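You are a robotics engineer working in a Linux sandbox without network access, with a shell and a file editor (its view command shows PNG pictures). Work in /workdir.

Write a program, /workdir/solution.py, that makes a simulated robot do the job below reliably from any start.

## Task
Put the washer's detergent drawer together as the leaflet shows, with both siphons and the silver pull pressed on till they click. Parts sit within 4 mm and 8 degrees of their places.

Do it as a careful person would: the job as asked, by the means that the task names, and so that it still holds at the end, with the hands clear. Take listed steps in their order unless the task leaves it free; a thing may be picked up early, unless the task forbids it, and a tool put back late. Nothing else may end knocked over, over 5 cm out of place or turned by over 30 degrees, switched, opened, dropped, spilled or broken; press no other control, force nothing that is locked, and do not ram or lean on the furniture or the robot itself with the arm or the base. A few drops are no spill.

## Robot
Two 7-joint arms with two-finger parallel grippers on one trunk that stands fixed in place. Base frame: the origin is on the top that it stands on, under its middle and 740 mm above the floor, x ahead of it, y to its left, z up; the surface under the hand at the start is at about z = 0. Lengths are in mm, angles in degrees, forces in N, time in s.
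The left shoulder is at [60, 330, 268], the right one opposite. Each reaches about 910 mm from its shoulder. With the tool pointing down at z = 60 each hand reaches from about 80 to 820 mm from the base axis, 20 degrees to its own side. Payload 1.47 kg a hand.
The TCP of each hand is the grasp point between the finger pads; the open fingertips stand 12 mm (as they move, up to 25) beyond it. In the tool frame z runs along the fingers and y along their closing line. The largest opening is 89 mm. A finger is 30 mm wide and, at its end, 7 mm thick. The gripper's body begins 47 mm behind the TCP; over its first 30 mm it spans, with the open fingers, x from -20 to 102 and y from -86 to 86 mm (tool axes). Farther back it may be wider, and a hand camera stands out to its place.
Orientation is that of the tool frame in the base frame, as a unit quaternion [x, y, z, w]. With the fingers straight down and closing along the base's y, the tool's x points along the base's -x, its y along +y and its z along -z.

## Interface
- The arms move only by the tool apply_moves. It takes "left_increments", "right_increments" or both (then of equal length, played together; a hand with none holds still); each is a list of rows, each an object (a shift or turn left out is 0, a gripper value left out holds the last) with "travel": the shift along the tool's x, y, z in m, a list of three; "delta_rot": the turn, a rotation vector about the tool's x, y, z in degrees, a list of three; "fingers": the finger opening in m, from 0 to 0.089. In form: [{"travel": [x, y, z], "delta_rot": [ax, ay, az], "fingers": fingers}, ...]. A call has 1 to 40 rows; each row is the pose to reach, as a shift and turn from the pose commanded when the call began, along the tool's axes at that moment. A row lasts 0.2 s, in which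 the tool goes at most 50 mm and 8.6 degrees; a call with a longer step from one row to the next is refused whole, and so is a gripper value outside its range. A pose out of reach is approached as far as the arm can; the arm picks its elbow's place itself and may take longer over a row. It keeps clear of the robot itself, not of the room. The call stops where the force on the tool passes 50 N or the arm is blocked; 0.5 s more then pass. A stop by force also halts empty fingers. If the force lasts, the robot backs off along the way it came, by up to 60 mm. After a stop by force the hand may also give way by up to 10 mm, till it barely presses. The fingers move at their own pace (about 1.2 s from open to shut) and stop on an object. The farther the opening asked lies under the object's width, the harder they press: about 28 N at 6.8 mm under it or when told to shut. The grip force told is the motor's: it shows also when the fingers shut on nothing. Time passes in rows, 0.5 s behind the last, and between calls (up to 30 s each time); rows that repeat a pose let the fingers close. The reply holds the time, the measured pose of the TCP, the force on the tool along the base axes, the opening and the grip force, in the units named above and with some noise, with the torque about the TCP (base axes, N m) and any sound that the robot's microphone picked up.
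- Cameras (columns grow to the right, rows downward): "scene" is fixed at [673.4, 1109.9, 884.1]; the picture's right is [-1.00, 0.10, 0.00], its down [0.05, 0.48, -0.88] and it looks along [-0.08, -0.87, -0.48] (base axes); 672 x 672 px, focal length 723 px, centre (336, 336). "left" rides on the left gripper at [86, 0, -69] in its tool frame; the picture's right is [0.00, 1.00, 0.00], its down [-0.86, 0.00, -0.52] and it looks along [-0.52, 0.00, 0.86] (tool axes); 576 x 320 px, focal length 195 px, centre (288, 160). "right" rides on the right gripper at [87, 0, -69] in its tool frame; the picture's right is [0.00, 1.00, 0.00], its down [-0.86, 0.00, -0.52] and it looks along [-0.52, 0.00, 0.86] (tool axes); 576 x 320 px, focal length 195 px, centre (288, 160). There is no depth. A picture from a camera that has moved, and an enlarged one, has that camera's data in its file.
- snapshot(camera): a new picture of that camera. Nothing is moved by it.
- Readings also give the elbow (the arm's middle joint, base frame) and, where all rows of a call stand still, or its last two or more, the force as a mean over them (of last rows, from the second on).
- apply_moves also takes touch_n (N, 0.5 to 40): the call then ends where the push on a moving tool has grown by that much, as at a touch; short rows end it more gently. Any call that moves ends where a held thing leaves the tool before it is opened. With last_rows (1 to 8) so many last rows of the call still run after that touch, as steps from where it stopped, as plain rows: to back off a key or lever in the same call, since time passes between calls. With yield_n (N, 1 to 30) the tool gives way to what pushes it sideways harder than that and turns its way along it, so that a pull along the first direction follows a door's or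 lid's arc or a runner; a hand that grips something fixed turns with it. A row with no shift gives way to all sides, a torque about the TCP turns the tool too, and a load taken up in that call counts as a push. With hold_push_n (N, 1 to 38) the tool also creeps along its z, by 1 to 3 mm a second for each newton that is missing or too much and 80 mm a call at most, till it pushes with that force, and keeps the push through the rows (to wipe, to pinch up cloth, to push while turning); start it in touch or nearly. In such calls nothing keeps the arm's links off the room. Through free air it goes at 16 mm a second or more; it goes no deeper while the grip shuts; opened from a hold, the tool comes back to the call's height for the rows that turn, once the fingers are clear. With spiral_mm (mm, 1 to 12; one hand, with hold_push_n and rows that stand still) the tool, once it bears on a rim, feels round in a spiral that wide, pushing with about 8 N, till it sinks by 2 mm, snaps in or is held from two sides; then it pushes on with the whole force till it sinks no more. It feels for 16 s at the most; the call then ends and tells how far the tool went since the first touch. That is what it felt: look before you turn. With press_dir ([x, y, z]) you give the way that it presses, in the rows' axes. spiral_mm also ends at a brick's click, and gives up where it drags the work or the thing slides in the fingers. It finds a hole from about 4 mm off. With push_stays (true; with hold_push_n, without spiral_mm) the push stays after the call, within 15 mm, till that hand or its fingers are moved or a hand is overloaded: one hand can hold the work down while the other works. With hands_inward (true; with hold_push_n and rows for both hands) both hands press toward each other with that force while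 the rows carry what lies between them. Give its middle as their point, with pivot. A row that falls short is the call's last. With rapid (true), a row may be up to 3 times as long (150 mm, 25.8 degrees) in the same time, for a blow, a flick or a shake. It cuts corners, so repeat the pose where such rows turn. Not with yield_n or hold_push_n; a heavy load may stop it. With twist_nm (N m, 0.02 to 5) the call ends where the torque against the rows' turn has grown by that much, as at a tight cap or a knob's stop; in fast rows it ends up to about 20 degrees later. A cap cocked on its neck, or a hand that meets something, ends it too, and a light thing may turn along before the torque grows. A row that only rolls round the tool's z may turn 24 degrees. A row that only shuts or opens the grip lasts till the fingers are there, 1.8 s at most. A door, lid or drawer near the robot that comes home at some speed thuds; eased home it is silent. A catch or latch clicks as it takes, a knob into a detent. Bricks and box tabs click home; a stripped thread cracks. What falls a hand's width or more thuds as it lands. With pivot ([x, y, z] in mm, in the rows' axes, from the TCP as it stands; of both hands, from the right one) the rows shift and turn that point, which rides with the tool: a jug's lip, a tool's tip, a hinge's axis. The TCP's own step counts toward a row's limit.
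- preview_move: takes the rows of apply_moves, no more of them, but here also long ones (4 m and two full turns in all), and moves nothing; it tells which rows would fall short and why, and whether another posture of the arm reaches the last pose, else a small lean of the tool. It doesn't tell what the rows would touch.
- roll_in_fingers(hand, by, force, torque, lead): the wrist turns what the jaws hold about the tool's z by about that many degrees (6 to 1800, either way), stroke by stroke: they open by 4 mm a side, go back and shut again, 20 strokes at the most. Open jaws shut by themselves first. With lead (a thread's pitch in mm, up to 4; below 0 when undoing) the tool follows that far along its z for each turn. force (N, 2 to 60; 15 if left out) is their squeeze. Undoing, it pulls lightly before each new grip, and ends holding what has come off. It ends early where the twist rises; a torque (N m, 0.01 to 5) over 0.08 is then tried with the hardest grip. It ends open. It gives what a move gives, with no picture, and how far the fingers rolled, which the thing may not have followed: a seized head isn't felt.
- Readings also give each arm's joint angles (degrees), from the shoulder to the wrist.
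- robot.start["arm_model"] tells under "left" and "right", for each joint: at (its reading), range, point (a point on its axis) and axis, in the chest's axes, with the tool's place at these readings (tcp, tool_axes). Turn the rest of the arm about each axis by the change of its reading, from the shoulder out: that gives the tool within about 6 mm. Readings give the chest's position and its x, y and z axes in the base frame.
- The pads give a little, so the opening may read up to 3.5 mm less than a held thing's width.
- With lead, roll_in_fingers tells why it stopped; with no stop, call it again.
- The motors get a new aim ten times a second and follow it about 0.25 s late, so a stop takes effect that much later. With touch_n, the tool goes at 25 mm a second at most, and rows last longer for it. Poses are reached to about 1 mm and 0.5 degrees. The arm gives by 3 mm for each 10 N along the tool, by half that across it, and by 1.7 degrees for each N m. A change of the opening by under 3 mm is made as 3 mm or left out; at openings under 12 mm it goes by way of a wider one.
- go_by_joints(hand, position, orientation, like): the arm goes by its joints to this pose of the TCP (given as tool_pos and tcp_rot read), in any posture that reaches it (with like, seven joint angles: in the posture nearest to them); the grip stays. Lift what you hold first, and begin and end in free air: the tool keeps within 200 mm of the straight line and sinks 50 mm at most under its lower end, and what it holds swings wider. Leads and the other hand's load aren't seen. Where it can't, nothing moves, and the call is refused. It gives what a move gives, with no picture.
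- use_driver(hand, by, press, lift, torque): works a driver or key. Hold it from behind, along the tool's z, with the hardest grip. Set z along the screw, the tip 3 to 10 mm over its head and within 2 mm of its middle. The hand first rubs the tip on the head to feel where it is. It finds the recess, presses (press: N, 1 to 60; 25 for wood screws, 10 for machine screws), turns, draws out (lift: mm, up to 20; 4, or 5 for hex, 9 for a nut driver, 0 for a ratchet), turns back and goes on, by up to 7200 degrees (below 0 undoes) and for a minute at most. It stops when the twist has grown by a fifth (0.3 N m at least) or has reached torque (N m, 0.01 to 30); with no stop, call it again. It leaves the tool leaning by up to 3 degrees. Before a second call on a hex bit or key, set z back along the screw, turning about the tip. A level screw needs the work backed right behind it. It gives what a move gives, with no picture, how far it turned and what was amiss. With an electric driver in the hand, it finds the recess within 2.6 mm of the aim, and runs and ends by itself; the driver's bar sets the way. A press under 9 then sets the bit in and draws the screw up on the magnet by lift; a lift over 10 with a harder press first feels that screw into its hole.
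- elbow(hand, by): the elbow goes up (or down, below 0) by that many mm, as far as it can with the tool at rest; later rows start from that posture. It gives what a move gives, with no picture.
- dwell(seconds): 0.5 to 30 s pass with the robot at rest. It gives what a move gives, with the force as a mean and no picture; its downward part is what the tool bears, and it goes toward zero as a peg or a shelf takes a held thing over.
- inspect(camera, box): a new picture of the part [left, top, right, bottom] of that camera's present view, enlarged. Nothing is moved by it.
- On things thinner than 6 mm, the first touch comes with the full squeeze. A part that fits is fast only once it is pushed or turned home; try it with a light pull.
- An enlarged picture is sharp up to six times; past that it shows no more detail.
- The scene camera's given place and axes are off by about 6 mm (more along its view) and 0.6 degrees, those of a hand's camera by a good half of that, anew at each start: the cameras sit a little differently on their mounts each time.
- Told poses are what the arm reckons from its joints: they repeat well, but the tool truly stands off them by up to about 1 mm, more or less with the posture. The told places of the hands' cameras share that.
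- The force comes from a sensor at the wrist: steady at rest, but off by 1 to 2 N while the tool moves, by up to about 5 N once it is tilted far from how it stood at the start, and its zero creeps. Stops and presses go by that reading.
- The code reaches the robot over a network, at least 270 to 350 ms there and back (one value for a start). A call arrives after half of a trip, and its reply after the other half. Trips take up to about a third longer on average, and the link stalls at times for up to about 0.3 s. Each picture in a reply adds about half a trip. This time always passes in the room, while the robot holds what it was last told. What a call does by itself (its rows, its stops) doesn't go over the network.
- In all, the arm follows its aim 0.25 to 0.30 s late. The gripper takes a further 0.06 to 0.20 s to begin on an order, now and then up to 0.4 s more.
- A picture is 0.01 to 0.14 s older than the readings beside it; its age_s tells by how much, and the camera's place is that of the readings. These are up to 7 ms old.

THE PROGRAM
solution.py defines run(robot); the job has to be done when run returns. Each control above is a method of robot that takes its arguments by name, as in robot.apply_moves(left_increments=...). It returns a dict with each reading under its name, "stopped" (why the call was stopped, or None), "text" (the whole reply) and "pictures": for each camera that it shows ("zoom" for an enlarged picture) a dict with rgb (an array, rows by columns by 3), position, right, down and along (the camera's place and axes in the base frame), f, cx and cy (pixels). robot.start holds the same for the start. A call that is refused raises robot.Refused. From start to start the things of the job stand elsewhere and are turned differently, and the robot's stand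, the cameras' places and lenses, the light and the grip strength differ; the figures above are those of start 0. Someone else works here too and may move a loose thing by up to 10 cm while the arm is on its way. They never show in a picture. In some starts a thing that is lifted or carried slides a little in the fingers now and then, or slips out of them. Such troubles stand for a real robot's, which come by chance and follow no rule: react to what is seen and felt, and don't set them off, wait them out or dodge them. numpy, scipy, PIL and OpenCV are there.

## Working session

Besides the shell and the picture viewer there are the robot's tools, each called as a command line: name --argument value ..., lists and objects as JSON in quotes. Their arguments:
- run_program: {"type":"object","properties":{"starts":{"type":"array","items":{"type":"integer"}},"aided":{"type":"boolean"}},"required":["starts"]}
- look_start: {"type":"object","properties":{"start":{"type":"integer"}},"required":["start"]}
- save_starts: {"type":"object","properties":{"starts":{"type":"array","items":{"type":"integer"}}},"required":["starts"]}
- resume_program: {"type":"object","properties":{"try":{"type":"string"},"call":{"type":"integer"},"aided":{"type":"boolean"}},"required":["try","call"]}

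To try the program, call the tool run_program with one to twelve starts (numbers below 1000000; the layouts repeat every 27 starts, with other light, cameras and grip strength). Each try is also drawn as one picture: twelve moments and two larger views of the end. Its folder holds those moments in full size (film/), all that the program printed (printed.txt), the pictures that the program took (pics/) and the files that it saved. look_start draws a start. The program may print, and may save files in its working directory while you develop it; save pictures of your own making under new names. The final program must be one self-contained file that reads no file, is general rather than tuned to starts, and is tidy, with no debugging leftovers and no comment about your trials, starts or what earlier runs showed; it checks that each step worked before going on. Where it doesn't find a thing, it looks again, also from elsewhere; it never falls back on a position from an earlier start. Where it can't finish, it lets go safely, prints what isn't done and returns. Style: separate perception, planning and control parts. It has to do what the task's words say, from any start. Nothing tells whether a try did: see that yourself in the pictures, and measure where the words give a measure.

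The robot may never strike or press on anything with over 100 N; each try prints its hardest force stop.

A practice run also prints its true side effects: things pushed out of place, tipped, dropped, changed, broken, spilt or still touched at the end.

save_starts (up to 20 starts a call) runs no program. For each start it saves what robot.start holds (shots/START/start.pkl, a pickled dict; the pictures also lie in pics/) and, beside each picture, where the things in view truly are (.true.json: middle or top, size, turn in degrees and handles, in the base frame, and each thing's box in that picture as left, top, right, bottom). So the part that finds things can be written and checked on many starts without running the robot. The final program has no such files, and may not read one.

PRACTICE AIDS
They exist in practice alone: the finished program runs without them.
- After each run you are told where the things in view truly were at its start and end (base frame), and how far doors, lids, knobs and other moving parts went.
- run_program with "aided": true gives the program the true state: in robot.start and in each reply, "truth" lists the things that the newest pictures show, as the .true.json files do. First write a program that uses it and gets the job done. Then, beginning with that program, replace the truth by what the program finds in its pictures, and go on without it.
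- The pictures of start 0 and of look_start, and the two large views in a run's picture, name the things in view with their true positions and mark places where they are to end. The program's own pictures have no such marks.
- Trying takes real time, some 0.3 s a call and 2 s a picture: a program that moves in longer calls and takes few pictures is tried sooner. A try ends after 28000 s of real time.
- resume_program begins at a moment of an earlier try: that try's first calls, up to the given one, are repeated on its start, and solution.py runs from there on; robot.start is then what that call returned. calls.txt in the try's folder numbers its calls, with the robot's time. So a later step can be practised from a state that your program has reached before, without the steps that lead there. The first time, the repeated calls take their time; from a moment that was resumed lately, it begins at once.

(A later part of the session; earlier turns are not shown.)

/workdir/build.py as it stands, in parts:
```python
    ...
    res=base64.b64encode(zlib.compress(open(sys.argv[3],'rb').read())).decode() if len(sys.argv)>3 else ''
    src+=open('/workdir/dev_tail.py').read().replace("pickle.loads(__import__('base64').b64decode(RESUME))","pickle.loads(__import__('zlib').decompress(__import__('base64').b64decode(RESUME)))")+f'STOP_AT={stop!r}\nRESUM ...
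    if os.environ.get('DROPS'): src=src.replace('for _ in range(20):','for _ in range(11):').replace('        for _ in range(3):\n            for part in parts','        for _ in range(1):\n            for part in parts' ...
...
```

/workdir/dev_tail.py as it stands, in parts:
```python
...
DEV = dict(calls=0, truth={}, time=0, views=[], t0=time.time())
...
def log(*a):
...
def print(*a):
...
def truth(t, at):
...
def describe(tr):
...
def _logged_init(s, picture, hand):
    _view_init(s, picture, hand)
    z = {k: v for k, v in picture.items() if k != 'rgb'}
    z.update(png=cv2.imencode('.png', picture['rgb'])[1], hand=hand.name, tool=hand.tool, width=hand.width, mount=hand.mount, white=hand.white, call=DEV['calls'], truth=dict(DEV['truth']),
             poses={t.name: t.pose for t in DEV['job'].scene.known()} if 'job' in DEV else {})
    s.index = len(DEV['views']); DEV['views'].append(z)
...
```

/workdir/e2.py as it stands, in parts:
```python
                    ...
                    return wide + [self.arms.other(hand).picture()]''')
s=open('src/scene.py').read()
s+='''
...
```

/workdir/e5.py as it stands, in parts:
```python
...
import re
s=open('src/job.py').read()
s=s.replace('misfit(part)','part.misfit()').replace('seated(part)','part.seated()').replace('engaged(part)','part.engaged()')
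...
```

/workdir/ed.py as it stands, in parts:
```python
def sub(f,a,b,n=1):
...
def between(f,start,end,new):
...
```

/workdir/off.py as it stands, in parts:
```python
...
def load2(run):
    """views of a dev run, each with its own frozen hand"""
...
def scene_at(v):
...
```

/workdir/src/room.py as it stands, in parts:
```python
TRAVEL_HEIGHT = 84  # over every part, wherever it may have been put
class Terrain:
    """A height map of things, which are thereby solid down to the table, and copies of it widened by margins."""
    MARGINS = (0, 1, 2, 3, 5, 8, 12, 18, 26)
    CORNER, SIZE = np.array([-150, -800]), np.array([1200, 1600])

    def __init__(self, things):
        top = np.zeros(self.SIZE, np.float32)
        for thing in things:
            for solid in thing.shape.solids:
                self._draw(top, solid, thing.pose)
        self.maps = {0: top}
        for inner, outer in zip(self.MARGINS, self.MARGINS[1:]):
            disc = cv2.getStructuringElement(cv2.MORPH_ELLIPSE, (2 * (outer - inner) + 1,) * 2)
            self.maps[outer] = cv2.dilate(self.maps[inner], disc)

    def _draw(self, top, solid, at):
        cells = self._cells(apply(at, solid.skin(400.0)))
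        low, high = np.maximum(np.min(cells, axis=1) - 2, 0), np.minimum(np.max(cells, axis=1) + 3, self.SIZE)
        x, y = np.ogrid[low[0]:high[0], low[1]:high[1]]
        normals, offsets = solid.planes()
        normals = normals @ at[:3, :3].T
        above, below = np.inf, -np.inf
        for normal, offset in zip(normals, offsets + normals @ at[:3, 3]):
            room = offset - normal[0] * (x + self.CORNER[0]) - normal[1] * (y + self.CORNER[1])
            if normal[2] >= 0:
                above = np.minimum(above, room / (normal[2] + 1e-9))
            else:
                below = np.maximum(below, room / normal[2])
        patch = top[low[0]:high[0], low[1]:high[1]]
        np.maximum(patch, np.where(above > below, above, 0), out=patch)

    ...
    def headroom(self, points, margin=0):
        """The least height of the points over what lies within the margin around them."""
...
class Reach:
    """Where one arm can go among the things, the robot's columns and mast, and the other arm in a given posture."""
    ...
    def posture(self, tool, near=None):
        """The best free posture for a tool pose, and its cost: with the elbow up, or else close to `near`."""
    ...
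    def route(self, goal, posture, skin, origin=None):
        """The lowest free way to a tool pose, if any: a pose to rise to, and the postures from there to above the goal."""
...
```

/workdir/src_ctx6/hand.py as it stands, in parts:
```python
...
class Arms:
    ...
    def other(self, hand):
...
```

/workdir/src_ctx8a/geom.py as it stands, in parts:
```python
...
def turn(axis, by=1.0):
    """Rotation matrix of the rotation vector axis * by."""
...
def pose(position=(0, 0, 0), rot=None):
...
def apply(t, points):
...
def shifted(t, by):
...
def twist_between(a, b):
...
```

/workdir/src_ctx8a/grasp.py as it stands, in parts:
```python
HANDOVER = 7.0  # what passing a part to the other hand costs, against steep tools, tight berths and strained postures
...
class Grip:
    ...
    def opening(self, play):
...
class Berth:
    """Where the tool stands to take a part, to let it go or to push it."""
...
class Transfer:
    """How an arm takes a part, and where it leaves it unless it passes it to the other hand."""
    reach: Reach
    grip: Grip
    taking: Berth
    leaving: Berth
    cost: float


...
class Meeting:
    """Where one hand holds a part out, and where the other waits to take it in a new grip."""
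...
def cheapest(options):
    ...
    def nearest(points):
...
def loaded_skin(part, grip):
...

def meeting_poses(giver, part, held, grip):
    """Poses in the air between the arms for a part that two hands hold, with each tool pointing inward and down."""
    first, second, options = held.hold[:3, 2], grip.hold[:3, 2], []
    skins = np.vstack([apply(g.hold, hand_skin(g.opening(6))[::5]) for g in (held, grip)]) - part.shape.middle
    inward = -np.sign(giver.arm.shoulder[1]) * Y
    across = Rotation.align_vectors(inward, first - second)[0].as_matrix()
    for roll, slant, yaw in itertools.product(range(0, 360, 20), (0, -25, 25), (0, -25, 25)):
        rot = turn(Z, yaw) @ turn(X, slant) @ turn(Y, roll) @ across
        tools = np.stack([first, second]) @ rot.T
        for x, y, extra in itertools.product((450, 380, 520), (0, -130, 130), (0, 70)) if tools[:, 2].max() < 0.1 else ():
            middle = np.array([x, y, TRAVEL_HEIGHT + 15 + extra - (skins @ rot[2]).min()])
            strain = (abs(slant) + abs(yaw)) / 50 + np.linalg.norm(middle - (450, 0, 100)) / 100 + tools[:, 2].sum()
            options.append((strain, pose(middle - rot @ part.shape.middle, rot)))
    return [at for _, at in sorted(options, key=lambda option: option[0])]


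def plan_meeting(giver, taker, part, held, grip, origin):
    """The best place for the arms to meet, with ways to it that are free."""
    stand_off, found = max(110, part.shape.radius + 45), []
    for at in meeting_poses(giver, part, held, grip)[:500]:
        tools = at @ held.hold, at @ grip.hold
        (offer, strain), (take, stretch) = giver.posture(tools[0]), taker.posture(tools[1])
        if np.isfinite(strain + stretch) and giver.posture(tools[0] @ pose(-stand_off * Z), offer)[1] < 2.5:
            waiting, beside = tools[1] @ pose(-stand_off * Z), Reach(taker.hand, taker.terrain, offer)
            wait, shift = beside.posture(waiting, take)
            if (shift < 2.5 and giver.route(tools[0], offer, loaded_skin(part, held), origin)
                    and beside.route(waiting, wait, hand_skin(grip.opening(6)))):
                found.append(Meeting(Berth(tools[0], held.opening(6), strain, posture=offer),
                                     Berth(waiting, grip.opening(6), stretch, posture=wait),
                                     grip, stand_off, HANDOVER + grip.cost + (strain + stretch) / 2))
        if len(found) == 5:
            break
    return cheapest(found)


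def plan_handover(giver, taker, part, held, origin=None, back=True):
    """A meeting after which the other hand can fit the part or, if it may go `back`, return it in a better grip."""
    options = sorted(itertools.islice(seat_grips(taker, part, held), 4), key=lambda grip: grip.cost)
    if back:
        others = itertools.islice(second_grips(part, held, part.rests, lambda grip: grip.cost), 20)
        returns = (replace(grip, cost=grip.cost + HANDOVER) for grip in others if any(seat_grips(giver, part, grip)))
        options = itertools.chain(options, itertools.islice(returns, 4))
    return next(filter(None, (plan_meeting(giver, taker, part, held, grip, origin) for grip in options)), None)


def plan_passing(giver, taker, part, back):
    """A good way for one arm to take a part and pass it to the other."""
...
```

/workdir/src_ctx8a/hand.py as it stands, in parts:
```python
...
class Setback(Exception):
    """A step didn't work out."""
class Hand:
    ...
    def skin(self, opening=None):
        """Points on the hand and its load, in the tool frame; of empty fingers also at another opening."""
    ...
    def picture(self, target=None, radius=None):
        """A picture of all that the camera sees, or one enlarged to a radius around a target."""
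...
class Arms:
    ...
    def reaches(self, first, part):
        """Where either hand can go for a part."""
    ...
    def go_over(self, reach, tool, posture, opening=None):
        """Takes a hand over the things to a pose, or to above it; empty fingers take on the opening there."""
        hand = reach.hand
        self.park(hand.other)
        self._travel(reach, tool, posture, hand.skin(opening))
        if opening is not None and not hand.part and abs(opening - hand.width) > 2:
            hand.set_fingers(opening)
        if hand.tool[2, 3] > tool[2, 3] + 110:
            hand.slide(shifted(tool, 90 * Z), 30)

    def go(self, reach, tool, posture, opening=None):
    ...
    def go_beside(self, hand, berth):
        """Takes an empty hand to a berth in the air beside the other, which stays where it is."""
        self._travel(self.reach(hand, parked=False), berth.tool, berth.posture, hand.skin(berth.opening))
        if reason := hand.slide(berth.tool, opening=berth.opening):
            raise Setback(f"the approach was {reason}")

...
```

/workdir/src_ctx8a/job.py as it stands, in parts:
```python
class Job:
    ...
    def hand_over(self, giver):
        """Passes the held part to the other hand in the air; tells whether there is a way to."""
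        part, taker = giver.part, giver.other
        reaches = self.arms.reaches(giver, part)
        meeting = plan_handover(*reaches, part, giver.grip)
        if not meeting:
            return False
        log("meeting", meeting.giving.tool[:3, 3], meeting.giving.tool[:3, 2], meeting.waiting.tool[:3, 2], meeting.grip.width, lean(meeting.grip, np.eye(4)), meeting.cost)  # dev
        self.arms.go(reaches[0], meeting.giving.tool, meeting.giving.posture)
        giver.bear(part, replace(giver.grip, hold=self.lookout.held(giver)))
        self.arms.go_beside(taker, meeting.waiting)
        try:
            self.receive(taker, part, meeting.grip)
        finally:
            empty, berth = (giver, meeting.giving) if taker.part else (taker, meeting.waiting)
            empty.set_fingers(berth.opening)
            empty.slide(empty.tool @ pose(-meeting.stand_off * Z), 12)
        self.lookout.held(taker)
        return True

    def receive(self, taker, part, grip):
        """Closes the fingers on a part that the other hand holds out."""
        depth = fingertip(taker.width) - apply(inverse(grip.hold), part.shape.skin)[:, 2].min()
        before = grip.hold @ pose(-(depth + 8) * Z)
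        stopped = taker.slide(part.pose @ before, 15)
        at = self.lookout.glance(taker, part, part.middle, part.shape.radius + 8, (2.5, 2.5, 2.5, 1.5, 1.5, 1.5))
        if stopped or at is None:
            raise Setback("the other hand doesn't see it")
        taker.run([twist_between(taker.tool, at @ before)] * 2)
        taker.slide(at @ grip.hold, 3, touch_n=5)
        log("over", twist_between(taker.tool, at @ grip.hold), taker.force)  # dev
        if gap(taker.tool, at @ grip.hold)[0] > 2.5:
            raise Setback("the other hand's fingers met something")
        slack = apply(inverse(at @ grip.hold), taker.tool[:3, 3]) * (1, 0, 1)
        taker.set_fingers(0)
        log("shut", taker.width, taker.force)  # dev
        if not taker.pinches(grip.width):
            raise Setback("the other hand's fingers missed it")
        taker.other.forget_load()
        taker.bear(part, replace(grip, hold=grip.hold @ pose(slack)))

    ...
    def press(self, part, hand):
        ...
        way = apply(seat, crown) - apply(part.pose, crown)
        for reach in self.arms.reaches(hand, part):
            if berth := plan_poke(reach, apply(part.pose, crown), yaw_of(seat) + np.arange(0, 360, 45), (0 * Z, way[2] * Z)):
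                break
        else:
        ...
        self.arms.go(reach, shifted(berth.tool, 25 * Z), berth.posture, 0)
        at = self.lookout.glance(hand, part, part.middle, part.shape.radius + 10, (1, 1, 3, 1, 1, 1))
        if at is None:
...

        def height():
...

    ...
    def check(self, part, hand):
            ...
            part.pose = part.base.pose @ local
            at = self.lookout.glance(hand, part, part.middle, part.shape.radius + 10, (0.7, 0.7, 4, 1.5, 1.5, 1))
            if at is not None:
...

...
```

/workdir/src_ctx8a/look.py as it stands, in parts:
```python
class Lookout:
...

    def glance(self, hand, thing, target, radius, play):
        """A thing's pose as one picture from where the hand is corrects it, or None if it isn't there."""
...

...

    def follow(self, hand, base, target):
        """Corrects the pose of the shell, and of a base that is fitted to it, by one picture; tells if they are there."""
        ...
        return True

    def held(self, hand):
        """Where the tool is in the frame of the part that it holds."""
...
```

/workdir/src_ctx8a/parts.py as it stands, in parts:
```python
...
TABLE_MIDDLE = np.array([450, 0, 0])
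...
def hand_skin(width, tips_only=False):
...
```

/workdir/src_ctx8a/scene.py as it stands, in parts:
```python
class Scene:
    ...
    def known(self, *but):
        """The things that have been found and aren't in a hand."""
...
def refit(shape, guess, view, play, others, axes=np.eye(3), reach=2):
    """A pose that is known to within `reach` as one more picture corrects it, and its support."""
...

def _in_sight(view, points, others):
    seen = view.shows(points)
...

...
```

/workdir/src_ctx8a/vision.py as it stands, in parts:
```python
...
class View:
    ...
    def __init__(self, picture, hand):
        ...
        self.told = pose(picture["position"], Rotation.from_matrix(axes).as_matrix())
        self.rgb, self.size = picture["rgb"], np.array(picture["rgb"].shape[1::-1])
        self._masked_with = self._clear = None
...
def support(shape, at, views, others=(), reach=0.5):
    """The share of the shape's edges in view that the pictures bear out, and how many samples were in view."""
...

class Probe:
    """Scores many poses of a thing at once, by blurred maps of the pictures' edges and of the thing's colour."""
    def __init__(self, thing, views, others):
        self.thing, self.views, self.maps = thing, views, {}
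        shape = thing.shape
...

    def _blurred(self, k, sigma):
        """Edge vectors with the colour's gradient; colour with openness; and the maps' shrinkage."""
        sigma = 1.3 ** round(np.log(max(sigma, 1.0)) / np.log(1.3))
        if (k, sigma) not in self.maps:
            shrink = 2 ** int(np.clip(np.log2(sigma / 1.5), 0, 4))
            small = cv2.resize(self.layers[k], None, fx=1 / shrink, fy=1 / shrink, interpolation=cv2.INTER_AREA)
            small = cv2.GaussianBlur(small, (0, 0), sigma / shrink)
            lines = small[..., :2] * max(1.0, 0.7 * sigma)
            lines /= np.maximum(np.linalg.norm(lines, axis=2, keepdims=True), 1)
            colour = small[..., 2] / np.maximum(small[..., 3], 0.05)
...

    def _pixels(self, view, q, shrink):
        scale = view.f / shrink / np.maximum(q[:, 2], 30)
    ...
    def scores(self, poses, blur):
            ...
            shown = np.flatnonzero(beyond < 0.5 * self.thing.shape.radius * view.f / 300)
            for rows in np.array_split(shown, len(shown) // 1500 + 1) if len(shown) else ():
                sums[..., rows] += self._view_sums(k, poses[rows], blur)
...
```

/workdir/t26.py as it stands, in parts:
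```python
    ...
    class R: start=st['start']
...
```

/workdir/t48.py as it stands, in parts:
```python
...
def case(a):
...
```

View /workdir/pics/m1.png

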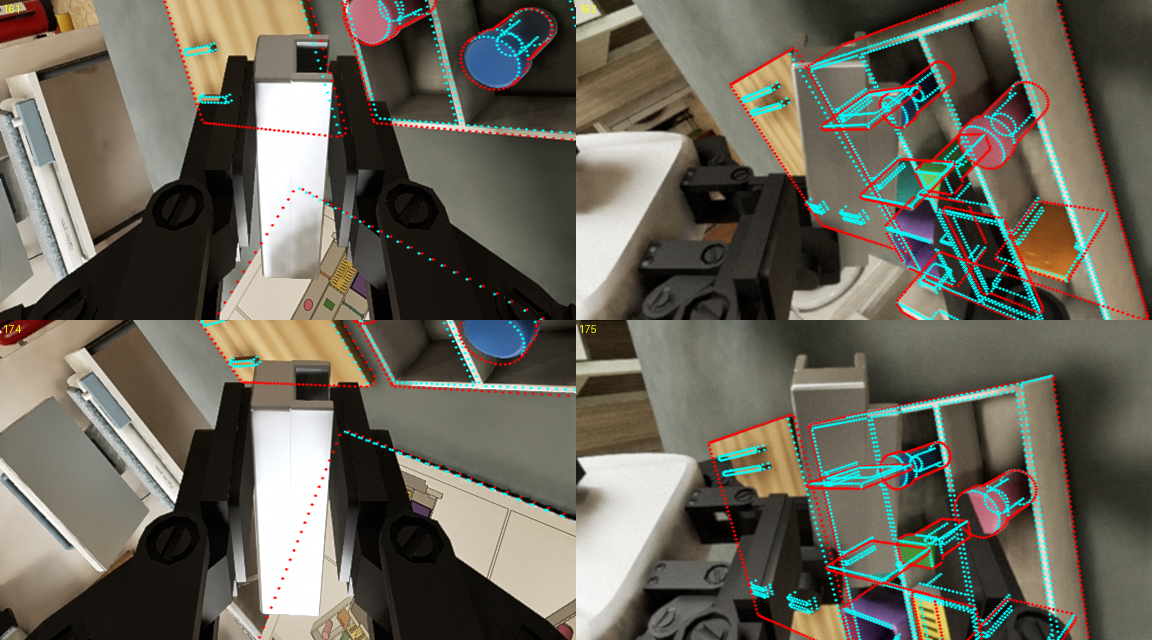

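```bash
cd /workdir && cat > /tmp/e.py <<'EOF'
exec(open('ed.py').read())
between('src/grasp.py','def meeting_poses','def plan_handover','''def meeting_poses(giver, part, held, grip):
    """Free poses in the air between the arms for a part that two hands hold, with each tool pointing inward and down."""
    first, second, options = held.hold[:3, 2], grip.hold[:3, 2], []
    skins = np.vstack([apply(g.hold @ pose(-back * Z), hand_skin(g.opening(6))[::5]) for g in (held, grip)
                       for back in np.linspace(0, stand_off(part), 3)] + [part.shape.skin[::5]]) - part.shape.middle
    inward = -np.sign(giver.arm.shoulder[1]) * Y
    across = Rotation.align_vectors(inward, first - second)[0].as_matrix()
    for roll, slant, yaw in itertools.product(range(0, 360, 20), (0, -25, 25), (0, -25, 25)):
        rot = turn(Z, yaw) @ turn(X, slant) @ turn(Y, roll) @ across
        tools, lowest = np.stack([first, second]) @ rot.T, (skins @ rot[2]).min()
        for x, y, extra in itertools.product((450, 380, 520), (0, -130, 130), (0, 70, 160)) if tools[:, 2].max() < 0.1 else ():
            middle = np.array([x, y, TRAVEL_HEIGHT + 15 + extra - lowest])
            strain = (abs(slant) + abs(yaw)) / 50 + np.linalg.norm(middle - (450, 0, 100)) / 100 + tools[:, 2].sum()
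            options.append((strain, middle, rot))
    for _, middle, rot in sorted(options, key=lambda option: option[0]):
        if giver.terrain.headroom(middle + skins @ rot.T, 26) > 24:
            yield pose(middle - rot @ part.shape.middle, rot)


def plan_meeting(giver, taker, part, held, grip, origin):
    """The best place for the arms to meet, with ways to it that are free."""
    back, found = pose(-stand_off(part) * Z), []
    for at in itertools.islice(meeting_poses(giver, part, held, grip), 500):
        tools = at @ held.hold, at @ grip.hold
        (offer, strain), (take, stretch) = giver.posture(tools[0]), taker.posture(tools[1])
        if np.isfinite(strain + stretch) and giver.posture(tools[0] @ back, offer)[1] < 2.5:
            waiting, beside = tools[1] @ back, Reach(taker.hand, taker.terrain, offer)
            wait, shift = beside.posture(waiting, take)
            if (shift < 2.5 and giver.route(tools[0], offer, loaded_skin(part, held), origin)
                    and beside.route(waiting, wait, hand_skin(grip.opening(6)))):
                found.append(Meeting(Berth(tools[0], held.opening(6), strain, posture=offer),
                                     Berth(waiting, grip.opening(6), stretch, posture=wait),
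                                     grip, HANDOVER + grip.cost + (strain + stretch) / 2))
        if len(found) == 5:
            break
    return cheapest(found)


''')
sub('src/grasp.py','''    grip: Grip
    stand_off: float
    cost: float''','''    grip: Grip
    cost: float''')
sub('src/grasp.py','''def meeting_poses(''','''def stand_off(part):
    """How far a hand stands back from its grip on a part that the other holds."""
    return max(110, part.shape.radius + 45)


def meeting_poses(''')
sub('src/job.py','''            empty.slide(empty.tool @ pose(-meeting.stand_off * Z), 12)''','''            empty.slide(empty.tool @ pose(-stand_off(part) * Z), 8)''')
sub('src/job.py','''        stopped = taker.slide(part.pose @ before, 15)
        at = self.lookout.glance(taker, part, part.middle, part.shape.radius + 8, (2.5, 2.5, 2.5, 1.5, 1.5, 1.5))
        if stopped or at is None:
            raise Setback("the other hand doesn't see it")
''','''        if taker.slide(part.pose @ before, 5, touch_n=8):
            raise Setback("something is in the other hand's way")
        at = self.lookout.offered(taker, part)
''')
sub('src/job.py','self.lookout.glance(hand, part, part.middle, part.shape.radius + 10, (1, 1, 3, 1, 1, 1))','self.lookout.glance(hand, part, (1, 1, 3, 1, 1, 1))')
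sub('src/job.py','self.lookout.glance(hand, part, part.middle, part.shape.radius + 10, (0.7, 0.7, 4, 1.5, 1.5, 1))','self.lookout.glance(hand, part, (0.7, 0.7, 4, 1.5, 1.5, 1))')
between('src/look.py','    def glance(','    def follow(','''    def glance(self, hand, part, play):
        """A part's pose as one picture from where the hand is corrects it, or None if it isn't there."""
        at, share = refit(part.shape, part.pose, hand.picture(part.middle, part.shape.radius + 10), play, self.scene.known(part))
        log("glance", part.name, share, twist_between(part.pose, at), truth(part, at))  # dev
        return at if share > 0.42 else None

    def confirm(self, hand, part):
        """Makes sure that a part still lies under the hand that has come for it, unless it is hidden from there."""
        view, others = hand.picture(part.middle, part.shape.radius + 8), self.scene.known(part)
        log("in view", support(part.shape, part.pose, [view], others)[1])  # dev
        if support(part.shape, part.pose, [view], others)[1] > 15:
            at, share = refit(part.shape, part.pose, view, (1.2, 1.2, 0.7, 0.7, 0.7, 1), others)
            log("confirm", part.name, share, twist_between(part.pose, at), truth(part, at))  # dev
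            if share < 0.42:
                raise Setback("it is no longer there")
            part.pose = at

    def offered(self, taker, part):
        """The pose of the part that the other hand holds out."""
        view = taker.picture(part.middle, part.shape.radius + 8)
        at, share = fit_offered(part, view, taker.other.tool, self.scene.known())
        log("offered", part.name, share, twist_between(part.pose, at), truth(part, at))  # dev
        if share < 0.42:
            raise Setback("the other hand doesn't see it")
        return at

''')
sub('src/scene.py','''def _in_sight(''','''def fit_offered(part, view, tool, others):
    """The pose of a part that another tool holds, in whose fingers it may have slid; with its support."""
    results = []
    for slide in itertools.product((0, -4, 4, -8, 8), (0,), (0, -4, 4, -8, 8)):
        at, share = refit(part.shape, shifted(part.pose, tool[:3, :3] @ slide), view, (2.5, 2.5, 2.5, 1.5, 1.5, 1.5), others)
        results.append((share - np.linalg.norm(slide) / 80, at, share))
    return max(results, key=lambda result: result[0])[1:]


def _in_sight(''')
sub('src/hand.py','''            hand.slide(shifted(tool, 90 * Z), 30)
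''','''            hand.slide(shifted(tool, 90 * Z))
''')
sub('src/hand.py','''        if reason := hand.slide(berth.tool, opening=berth.opening):
''','''        if reason := hand.slide(berth.tool, 5, opening=berth.opening, touch_n=8):
''')
sub('dev_tail.py',"for t in DEV['job'].scene.known()} if 'job' in DEV else {})","for t in DEV['job'].scene.known() + [p for p in DEV['job'].scene.parts if p.held]} if 'job' in DEV else {})")
EOF
python /tmp/e.py; export OMP_NUM_THREADS=1 OPENBLAS_NUM_THREADS=1; cat > t50.py <<'EOF'
import sys
src=open('t48.py').read().split("if __name__=='__main__':\n  for a")[0]
exec(src)
for a in sys.argv[1:]:
    sc,A,p=case(a); R=A.reaches(A.nearest(p.middle),p); t0=time.time()
    for giver,taker in (R,R[::-1]):
        tr=plan_passing(giver,taker,p,False)
        if tr:
            m=plan_handover(giver,taker,p,tr.grip,(tr.taking.tool,tr.taking.posture))
            print(a,describe(tr),m.giving.tool[:3,3],m.waiting.tool[:3,3],f'{m.cost:.1f} {time.time()-t0:.0f}s')
        else: print(a,giver.hand.name,None)
EOF
python t50.py 022_start47:1 022_start47:0 022_start47:2 022_start35:2 & python - <<'EOF'
exec(open('off.py').read())
V=load2('022_start47')
for i in (108,114):
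    sc=scene_at(V[i]); p=sc.parts[1]; print(i,support(p.shape,p.pose,[V[i]],sc.known(p)))
EOF
wait
```

```text
108 (0.0, 0.0)
114 (np.float64(0.6842682551552848), np.float64(46.5))
022_start47:1 right PASS cost 19.9 grip 6.7 w18 pick tilt 15 open 24 c3.0 skims False [ 451.68 -151.3   200.37] [470.93 -28.88 294.33] 10.2 16s
022_start47:1 left None
022_start47:0 right PASS cost 17.2 grip 2.7 w22 pick tilt 12 open 28 c3.8 skims False [ 381.16 -148.17  129.2 ] [401.04 -30.84 227.38] 10.8 21s
022_start47:0 left None
022_start47:2 right None
022_start47:2 left None
022_start35:2 left PASS cost 21.6 grip 6.2 w21 pick tilt 3 open 37 c3.0 skims False [457.54  17.39 133.28] [ 518.44 -106.48  205.86] 12.3 24s
022_start35:2 right None
```

```bash
cd /workdir && python build.py dev; rm -rf src_ctx8a; cp -r src src_ctx8a; for r in runs/022_*; do echo $r; grep -E "PRINT|STOPPED|SHIFT|refused|off posture|SPIRAL|NEAR" $r/log.txt | cut -c1-150 | grep -v "47.*blue" | head -12; done | grep -v "TRUE\|put together" | tail -70
```

```text
2502 lines
runs/022_start15
[35 v13 89s] off posture [ 61.8 1.7 -42.6 129.4 -17.3 47.6 -89.2] [ 81.66 2.37 -62.69 129.63 -16.3 47.17 -90. ]
[449 v162 846s] NEAR LEAFLET go_by_joints right 11.05 [ -0.9 7.9 -8.5 124.3 1.6 46.2 77.7]
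[451 v162 852s] NEAR LEAFLET apply_moves right 9.06 [ -1.3 16.1 -7.9 127.2 3.8 35.3 76.2]
[453 v163 855s] NEAR LEAFLET apply_moves right 5.93 [ -2.1 19.4 -7.3 127.2 5.3 32.3 74.7]
runs/022_start18
[71 v28 191s] off posture [ 85.8 0.2 -66.6 138.1 21.9 39.3 92.5] [100.81 -3.05 -81.36 139.03 17.23 37.76 96. ]
[113 v48 260s] STOPPED go_by_joints stopped (left hand): the held thing left the tool; the commanded pose is now the measured one
[113 v48 260s] PRINT The pink siphon: the swing was stopped (left hand): the held thing left the tool; the commanded pose is now the measured one.
[136 v56 298s] off posture [ 20.8 1.4 4. 138.8 -15.9 26.1 -141.6] [ -1.69 1.59 26.42 138.83 -16.97 26.05 -141. ]
runs/022_start21
[335 v115 707s] STOPPED apply_moves stopped in row 6 (right hand): the held thing left the tool; the commanded pose is now the measured one
[335 v115 707s] PRINT The dark sieve: the lift was stopped in row 6 (right hand): the held thing left the tool; the commanded pose is now the measured
[450 v154 910s] off posture [ 17.2 -0.7 0.5 138.9 -0.2 41.5 23.3] [ 54.48 -0.7 -36.79 138.73 -0.98 41.62 24. ]
runs/022_start22
[464 v161 845s] SPIRAL -1.17 stopped in row 2 (right hand): it sank and bears again, or is held from two sides; the commanded pose is now the measured
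runs/022_start23
runs/022_start26
runs/022_start31
[126 v50 292s] NEAR LEAFLET go_by_joints left 12.04 [ 4.3 46.6 -26.5 72.8 16.7 65.2 -92. ]
[128 v50 298s] NEAR LEAFLET apply_moves left 6.54 [ 3.4 50.6 -24.6 75. 17.5 58.9 -92.6]
[130 v51 302s] NEAR LEAFLET apply_moves left 3.37 [ 2.9 53. -23.5 75.5 17.9 55.8 -92.6]
runs/022_start35
runs/022_start47
[160 v59 396s] STOPPED apply_moves stopped in row 4 (left hand): the force on the tool passed its limit at 50 N (the readings are from after the stop)
[160 v59 396s] PRINT The blue siphon: the approach was stopped in row 4 (left hand): the force on the tool passed its limit at 50 N (the readings are 
[176 v66 424s] STOPPED apply_moves stopped in row 6 (left hand): the force on the tool passed its limit at 75 N (the readings are from after the stop)
[176 v66 424s] PRINT The blue siphon: the approach was stopped in row 6 (left hand): the force on the tool passed its limit at 75 N (the readings are 
[192 v73 455s] STOPPED apply_moves stopped in row 6 (left hand): the force on the tool passed its limit at 83 N (the readings are from after the stop)
[192 v73 455s] PRINT The blue siphon: the approach was stopped in row 6 (left hand): the force on the tool passed its limit at 83 N (the readings are 
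[234 v88 562s] STOPPED apply_moves stopped in row 6 (left hand): the force on the tool passed its limit at 73 N (the readings are from after the stop)
[234 v88 562s] PRINT The blue siphon: the approach was stopped in row 6 (left hand): the force on the tool passed its limit at 73 N (the readings are 
[249 v95 589s] STOPPED apply_moves stopped in row 6 (left hand): the force on the tool passed its limit at 66 N (the readings are from after the stop)
[249 v95 589s] PRINT The blue siphon: the approach was stopped in row 6 (left hand): the force on the tool passed its limit at 66 N (the readings are 
[281 v108 651s] PRINT The blue siphon: it is no longer there.
runs/022_start51
[24 v8 68s] NEAR LEAFLET go_by_joints right 3.85 [ 4.2 7.7 12.6 122.4 -1.9 49.8 -162. ]
[459 v160 866s] refused it found no way there; nothing moved [ 43.2 -0.5 -24. 133.6 28.4 32. -93.6] [ 89.47 -4.07 -49.27 138.79 102.07 7.02 -33. ]
[460 v160 868s] off posture [ 47.3 -1.8 -17.6 136.1 66.1 19.9 -63.9] [ 66.34 -2.28 -36.64 136.19 65.23 19.51 -63.3 ]
[469 v162 885s] PRINT The silver pull: the other hand doesn't see it.
[495 v175 928s] PRINT The silver pull: the other hand doesn't see it.
```

run_program --starts '[47,51,74,78,28,30,52,40,54,101,56,37]' --aided true

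```text
start 47: the simulator could not run this start; take another

start 51: the simulator could not run this start; take another

start 74: the simulator could not run this start; take another

start 78: the simulator could not run this start; take another

start 28: the simulator could not run this start; take another

start 30: the simulator could not run this start; take another

start 52: the simulator could not run this start; take another

start 40: the simulator could not run this start; take another

start 54: the simulator could not run this start; take another

start 101: the program did not end by itself; ended at 129 s after 56 calls; force stops 0; side effects: none; picture: runs/023_start101/film.png
truly, at the start (base frame, mm): detergent drawer shell middle [536.0, -267.0, 20.0], turned 92.0 degrees; teal flap middle [338.0, -315.0, 35.0], turned 6.0 degrees; dark sieve middle [239.0, -326.0, 35.0], turned 6.0 degrees; orange flap middle [738.0, -305.0, 35.0], turned 1.0 degrees; gel cup middle [734.0, -135.0, 32.0], turned 1.0 degrees; slotted cover middle [828.0, -127.0, 26.0], turned 108.0 degrees; release catch middle [698.0, -338.0, 32.0], turned -107.0 degrees; drawer front panel middle [269.0, -148.0, 43.0], turned 6.0 degrees; blue siphon middle [797.0, -187.0, 18.0], turned -152.0 degrees; pink siphon middle [728.0, -265.0, 20.0], turned 43.0 degrees; silver drawer pull middle [165.0, -248.0, 18.0], turned 52.0 degrees; detergent drawer leaflet middle [495.0, 102.0, 133.0], turned -19.0 degrees; insert board middle [786.0, -218.0, 11.0], turned 1.0 degrees; panel board middle [280.0, -246.0, 11.0], turned 6.0 degrees
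truly, at the end (base frame, mm): detergent drawer shell middle [536.0, -267.0, 20.0], turned 92.0 degrees; teal flap middle [338.0, -315.0, 35.0], turned 6.0 degrees; dark sieve middle [239.0, -326.0, 35.0], turned 6.0 degrees; orange flap middle [738.0, -305.0, 35.0], turned 1.0 degrees; gel cup middle [734.0, -135.0, 32.0], turned 1.0 degrees; slotted cover middle [828.0, -127.0, 26.0], turned 108.0 degrees; release catch middle [698.0, -338.0, 32.0], turned -107.0 degrees; drawer front panel middle [269.0, -148.0, 43.0], turned 6.0 degrees; blue siphon middle [797.0, -187.0, 18.0], turned -152.0 degrees; pink siphon middle [728.0, -265.0, 20.0], turned 43.0 degrees; silver drawer pull middle [165.0, -248.0, 18.0], turned 52.0 degrees; panel board middle [280.0, -246.0, 11.0], turned 6.0 degrees; detergent drawer leaflet middle [495.0, 102.0, 133.0], turned -19.0 degrees; insert board middle [786.0, -218.0, 11.0], turned 1.0 degrees

start 56: the program ran to its end; ended at 1198 s after 556 calls; force stops 0; side effects: none; picture: runs/023_start56/film.png
truly, at the start (base frame, mm): detergent drawer shell middle [547.0, 29.0, 20.0], turned 109.0 degrees; teal flap middle [605.0, -170.0, 35.0], turned 90.0 degrees; dark sieve middle [605.0, -270.0, 35.0], turned 90.0 degrees; orange flap middle [615.0, 245.0, 35.0], turned 90.0 degrees; gel cup middle [445.0, 245.0, 32.0], turned 90.0 degrees; slotted cover middle [415.0, 353.0, 24.0], turned -43.0 degrees; release catch middle [699.0, 355.0, 7.0], turned -77.0 degrees; drawer front panel middle [530.0, -221.0, 43.0], turned 91.0 degrees; blue siphon middle [538.0, 279.0, 18.0], turned -112.0 degrees; pink siphon middle [519.0, 212.0, 19.0], turned -169.0 degrees; silver drawer pull middle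 [675.0, -265.0, 16.0], turned -95.0 degrees; insert board middle [530.0, 295.0, 11.0], turned 90.0 degrees; detergent drawer leaflet middle [218.0, 24.0, 133.0], turned 92.0 degrees; panel board middle [530.0, -220.0, 11.0], turned 90.0 degrees
truly, at the end (base frame, mm): detergent drawer shell middle [549.0, 24.0, 20.0], turned 109.0 degrees; teal flap middle [564.0, -24.0, 31.0], turned -70.0 degrees; dark sieve middle [500.0, -46.0, 31.0], turned 109.0 degrees; orange flap middle [553.0, 89.0, 31.0], turned 110.0 degrees; gel cup middle [620.0, -4.0, 28.0], turned -70.0 degrees; slotted cover middle [601.0, 52.0, 44.0], turned -71.0 degrees; release catch middle [522.0, 26.0, 28.0], turned -71.0 degrees; drawer front panel middle [661.0, 64.0, 36.0], turned 109.0 degrees; blue siphon middle [472.0, 8.0, 32.0], turned 78.0 degrees; pink siphon middle [477.0, 63.0, 32.0], turned 30.0 degrees; silver drawer pull middle [670.0, 67.0, 60.0], turned 109.0 degrees
[276] The teal flap: the lift was stopped in row 5 (right hand): the held thing left the tool; the commanded pose is now the measured one.
[556] The drawer is put together.
[556] TRUE worst 2.0 mm silver pull, 2 deg; off: [] real 2053s

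start 37: the simulator could not run this start; take another
```

```bash
cd /workdir; df -h /workdir /tmp | cat; free -m; du -sh runs; ls -d runs/023*; for r in runs/023*; do echo $r; ls $r | tr '\n' ' '; echo; tail -2 $r/calls.txt 2>/dev/null | cut -c1-200; tail -3 $r/log.txt 2>/dev/null | cut -c1-200; done; ps aux --sort=-%cpu | head -5 | cut -c1-150; cmp <(cat src/*.py) <(cat src_ctx8a/*.py) && echo same; wc -l solution.py
```

```text
Filesystem      Size  Used Avail Use% Mounted on
/dev/vda        252G  8.6G   73G  11% /
/dev/vda        252G  8.6G   73G  11% /
               total        used        free      shared  buff/cache   available
Mem:            3984         325        3686          13         193        3659
Swap:              0           0           0
6.9G	runs
runs/023_start101
runs/023_start28
runs/023_start30
runs/023_start37
runs/023_start40
runs/023_start47
runs/023_start51
runs/023_start52
runs/023_start54
runs/023_start56
runs/023_start74
runs/023_start78
runs/023_start101
calls.txt film film.png log.txt pics printed.txt solution.py 
55 128.7 s go_by_joints
56 129.0 s snapshot
[56 v21 129s] find gel cup 240 0.60 [2.31 2.28 2.28 2.28] |T d=[ 0.4 -0.8 -1.8] tilt 1/0 dyaw -0.1
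[56 v21 129s] find front panel 240 0.67 [2.18 2.18 2.17 2.17] |T d=[ 0.6 -0.9 -0.2] tilt 0/0 dyaw 0.6
[56 v21 129s] find dark sieve 240 0.55 [1.81 1.80 1.80 1.79] |T d=[-0.2 -1.8 -3. ] tilt 2/0 dyaw -0.4
runs/023_start28
log.txt pics printed.txt solution.py 
[53 v21 133s] find gel cup 240 0.64 [2.47 2.47 2.47 2.46] |T d=[ 0.5 0.7 -0.5] tilt 1/0 dyaw 0.2
[53 v21 133s] find front panel 240 0.63 [2.27 2.27 2.27 2.27] |T d=[0.4 0.6 0.3] tilt 0/0 dyaw -0.3
[53 v21 133s] find dark sieve 240 0.54 [1.89 1.89 1.87 1.87] |T d=[ 2.8 -1. -2.3] tilt 1/0 dyaw 0.7
runs/023_start30
log.txt pics printed.txt solution.py 
[54 v21 135s] find orange flap 240 0.32 [1.41 1.41 1.41 1.41] |T d=[-0.2 -0.9 0.2] tilt 1/0 dyaw 0.2
[54 v21 135s] find orange flap 280 0.32 [1.41 1.41 1.41 1.41] |T d=[-0.2 -0.9 0.3] tilt 1/0 dyaw 0.2
[54 v21 135s] find teal flap 240 0.65 [2.45 2.44 2.44 2.44] |T d=[0. 0.7 0.4] tilt 1/0 dyaw -0.6
runs/023_start37
log.txt pics printed.txt solution.py 
[52 v21 129s] recheck leaflet 0.56 606.50 |T d=[ 1.7 1.4 -0.7] tilt 0/0 dyaw -0.3
[52 v21 129s] find pink siphon 240 0.54 [1.85 1.85 1.85 1.85] |T d=[-0.8 1. -0.3] tilt 90/87 dyaw 1.9
[52 v21 129s] find blue siphon 240 0.56 [1.89 1.89 1.89 1.89] |T d=[-0.9 1.4 -0.5] tilt 88/87 dyaw 4.8
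runs/023_start40
log.txt pics printed.txt solution.py 
[54 v21 129s] recheck leaflet 0.68 333.50 |T d=[-2.7 -0.6 -0.7] tilt 0/0 dyaw 0.1
[54 v21 129s] find pink siphon 240 0.62 [2.02 2.02 2.02 2.02] |T d=[-0.8 0. 1. ] tilt 85/87 dyaw 0.7
[54 v21 129s] find blue siphon 240 0.52 [1.73 1.72 1.72 1.71] |T d=[-0.5 -0.2 0.7] tilt 87/87 dyaw -0.5
runs/023_start47
log.txt pics printed.txt solution.py 
[70 v27 181s] recheck leaflet 0.75 869.00 |T d=[ 1.5 -0.2 -0.7] tilt 0/0 dyaw -0.1
[70 v27 181s] find pink siphon 240 0.64 [2.10 2.09 2.09 2.09] |T d=[ 0.8 0.7 -0.2] tilt 87/87 dyaw 0.9
[70 v27 181s] find blue siphon 240 0.60 [2.03 2.02 2.02 2.02] |T d=[ 0.9 0.1 -0.4] tilt 85/87 dyaw -2.2
runs/023_start51
log.txt pics printed.txt solution.py 
[56 v21 132s] recheck panel board 0.67 1914.50 |T d=[-0.2 0.4 0. ] tilt 0/0 dyaw 0.2
[56 v21 132s] recheck leaflet 0.66 607.00 |T d=[-1.6 2.6 -0.7] tilt 0/0 dyaw -0.2
[56 v21 132s] find pink siphon 240 0.55 [1.80 1.80 1.80 1.80] |T d=[-0.5 -0.9 1.3] tilt 90/87 dyaw -0.2
runs/023_start52
log.txt pics printed.txt solution.py 
[54 v21 131s] find teal flap 240 0.67 [2.45 2.44 2.44 2.44] |T d=[ 1. -0.8 -1. ] tilt 1/0 dyaw -0.3
[54 v21 131s] find slotted cover 240 0.54 [1.75 1.50 1.48 1.47] |T d=[ 0.2 -0.1 -0.7] tilt 1/0 dyaw 0.4
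[54 v21 131s] find gel cup 240 0.54 [2.28 2.28 2.28 2.23] |T d=[ 0.5 0.1 -1.7] tilt 2/0 dyaw 0.5
runs/023_start54
log.txt pics printed.txt solution.py 
[53 v21 133s] find release catch 240 0.67 [2.40 2.40 2.40 2.40] |T d=[-0.2 0. 0.4] tilt 1/0 dyaw 1.2
[53 v21 133s] find orange flap 240 0.68 [2.18 2.18 2.18 2.18] |T d=[ 0.2 -0.1 -0.7] tilt 1/0 dyaw 1.0
[53 v21 133s] find teal flap 240 0.72 [2.67 2.66 2.66 2.66] |T d=[-0.5 -0.2 -0.4] tilt 1/0 dyaw -0.1
runs/023_start56
calls.txt film film.png log.pkl log.txt pics printed.txt solution.py state_105.pkl state_154.pkl state_202.pkl state_258.pkl state_331.pkl state_366.pkl state_399.pkl state_436.pkl state_482.pkl state_55.pkl 
555 1191.6 s snapshot
556 1198.1 s go_by_joints
[556 v190 1198s] PRINT The drawer is put together.
[556 v190 1198s] PRINT TRUE worst 2.0 mm silver pull, 2 deg; off: [] real 2053s
[556 v190 1198s] END real 2053s
runs/023_start74
log.txt pics printed.txt solution.py 
[55 v21 129s] recheck leaflet 0.67 810.00 |T d=[ 1.8 0.2 -0.7] tilt 0/0 dyaw 0.6
[55 v21 129s] find pink siphon 240 0.60 [1.77 1.76 1.76 1.76] |T d=[ 1. 0.3 -0.1] tilt 87/87 dyaw -0.6
[55 v21 129s] find blue siphon 240 0.66 [2.09 2.09 2.08 2.08] |T d=[ 0.8 -0.5 0.6] tilt 85/87 dyaw -0.0
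runs/023_start78
log.txt pics printed.txt solution.py 
[54 v21 128s] find orange flap 240 0.71 [1.92 1.92 1.92 1.92] |T d=[ 0.2 0.3 -1.1] tilt 0/0 dyaw 0.3
[54 v21 128s] find teal flap 240 0.74 [2.47 2.47 2.47 2.47] |T d=[-0.3 0.7 -0.7] tilt 0/0 dyaw 0.1
[54 v21 128s] find slotted cover 240 0.65 [2.18 1.94 1.85 1.83] |T d=[0.7 0.4 1.1] tilt 1/0 dyaw 0.4
USER       PID %CPU %MEM    VSZ   RSS TTY      STAT START   TIME COMMAND
agent    22788  5.2  0.0   5996  3184 ?        S    21:34   0:00 bash /dev/fd/3
root         1  0.3  0.3  66864 14372 ?        S<Ll 09:40   2:41 /process_api --firecracker-init --addr 0.0.0.0:2024 --max-ws-buffer-size 32768 --bloc
root        51  0.1  0.0      0     0 ?        S    09:40   1:09 [kswapd0]
same
2502 solution.py
```

```bash
cd /workdir && cat > /tmp/e.py <<'EOF'
exec(open('ed.py').read())
between('src/vision.py','    def _blurred(','    def _pixels(','''    def _blurred(self, k, sigma):
        """A view's maps at about this blur; the last two are kept."""
        sigma, kept = 1.3 ** round(np.log(max(sigma, 1.0)) / np.log(1.3)), self.maps[k]
        kept[sigma] = kept.pop(sigma, None) or _blur(self.layers[k], sigma)
        if len(kept) > 2:
            del kept[next(iter(kept))]
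        return kept[sigma]

''')
sub('src/vision.py','''class Probe:''','''def _blur(layers, sigma):
    """Blurred maps of edge vectors with the colour's gradient, and of colour with openness; and their shrinkage."""
    shrink = 2 ** int(np.clip(np.log2(sigma / 1.5), 0, 4))
    small = cv2.resize(layers, None, fx=1 / shrink, fy=1 / shrink, interpolation=cv2.INTER_AREA)
    small = cv2.GaussianBlur(small, (0, 0), sigma / shrink)
    lines = small[..., :2] * max(1.0, 0.7 * sigma)
    lines /= np.maximum(np.hypot(lines[..., :1], lines[..., 1:]), 1)
    colour = small[..., 2] / np.maximum(small[..., 3], 0.05)
    slope = [-2.5 * sigma / shrink * g * small[..., 3] for g in np.gradient(colour)[::-1]]
    return np.dstack([lines] + slope).astype(np.float32), small[..., 2:].copy(), shrink


class Probe:''')
sub('src/vision.py','self.thing, self.views, self.maps = thing, views, {}','self.thing, self.views, self.maps = thing, views, [{} for _ in views]')
sub('src/vision.py','np.array_split(shown, len(shown) // 1500 + 1)','np.array_split(shown, len(shown) // 800 + 1)')
sub('src/room.py','''    CORNER, SIZE = np.array([-150, -800]), np.array([1200, 1600])

    def __init__(self, things):
        top = np.zeros(self.SIZE, np.float32)
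''','''
    def __init__(self, things):
        extent = np.vstack([TABLE_MIDDLE] + [apply(thing.pose, thing.shape.skin) for thing in things])[:, :2].astype(int)
        self.corner, self.size = extent.min(axis=0) - 32, np.ptp(extent, axis=0) + 64
        top = np.zeros(self.size, np.float32)
''')
s=open('src/room.py').read().replace('self.CORNER','self.corner').replace('self.SIZE','self.size'); open('src/room.py','w').write(s)
EOF
python /tmp/e.py; grep -n "CORNER\|SIZE" src/*.py; export OMP_NUM_THREADS=1 OPENBLAS_NUM_THREADS=1; python t51.py src
```

```text
base 85
14 112
pink siphon 0.52 5.8s [32, 192] 201 [-0.1  0.5 -0.3]
blue siphon 0.54 5.4s [32, 178] 201 [-1.2  0.2 -0.6]
release catch 0.58 4.3s [32, 167] 201 [ 0.3  1.  -0.6]
orange flap 0.49 4.2s [32, 170] 201 [ 0.2 -0.9 -0.6]
teal flap 0.45 5.4s [32, 135] 201 [1.  0.6 0.4]
slotted cover 0.59 5.0s [32, 159] 201 [-0.3 -0.   0.4]
gel cup 0.52 6.6s [32, 151] 201 [ 0.5  0.7 -0.5]
front panel 0.50 9.4s [32, 148] 201 [-0.2  0.9 -0.6]
dark sieve 0.43 9.4s [32, 160] 201 [-1.4  0.1 -0.7]
silver pull 0.42 18.1s [32, 169] 229 [ 1.7  1.9 -0.2]
terrain 0.07505965232849121 [51, 51]
maxrss 328
```

```bash
cd /workdir && export OMP_NUM_THREADS=1 OPENBLAS_NUM_THREADS=1; python t50.py 022_start47:1 && python build.py dev && rm -rf src_ctx8a && cp -r src src_ctx8a; grep -E "offered|in view|meeting" runs/023_start56/log.txt | cut -c1-170
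```

```text
022_start47:1 right PASS cost 19.9 grip 6.7 w18 pick tilt 15 open 24 c3.0 skims False [ 451.68 -151.3   200.37] [470.93 -28.88 294.33] 10.2 16s
022_start47:1 left None
2509 lines
[68 v27 162s] in view 100.50
[118 v41 267s] in view 44.00
[168 v55 388s] in view 93.00
[172 v56 396s] meeting [520.31 17.73 133.43] [-0. -0.71 -0.7 ] [-0. 0.71 -0.7 ] 16 0.00 13.55
[179 v58 415s] offered release catch 0.89 [ 1.08 -0.87 0.54 -1.51 -0.12 0.09] |T d=[ 0.1 -0.2 -0.8] tilt 44/44 dyaw 0.4
[218 v71 494s] in view 79.50
[273 v94 600s] in view 117.50
[293 v100 640s] in view 95.00
[346 v121 749s] in view 167.00
[380 v134 823s] in view 114.50
[414 v147 887s] in view 126.00
[450 v160 959s] in view 167.00
[497 v175 1062s] in view 145.00
[501 v176 1071s] meeting [486.24 -17.3 137.15] [-0.09 0.71 -0.7 ] [-0.09 -0.71 -0.7 ] 31.60 7.50 12.25
[509 v178 1093s] offered silver pull 0.80 [-1.13 -0.6 -0.99 0.11 0.17 0.52] |T d=[-1.4 -1.7 -1.5] tilt 44/45 dyaw 0.8
```

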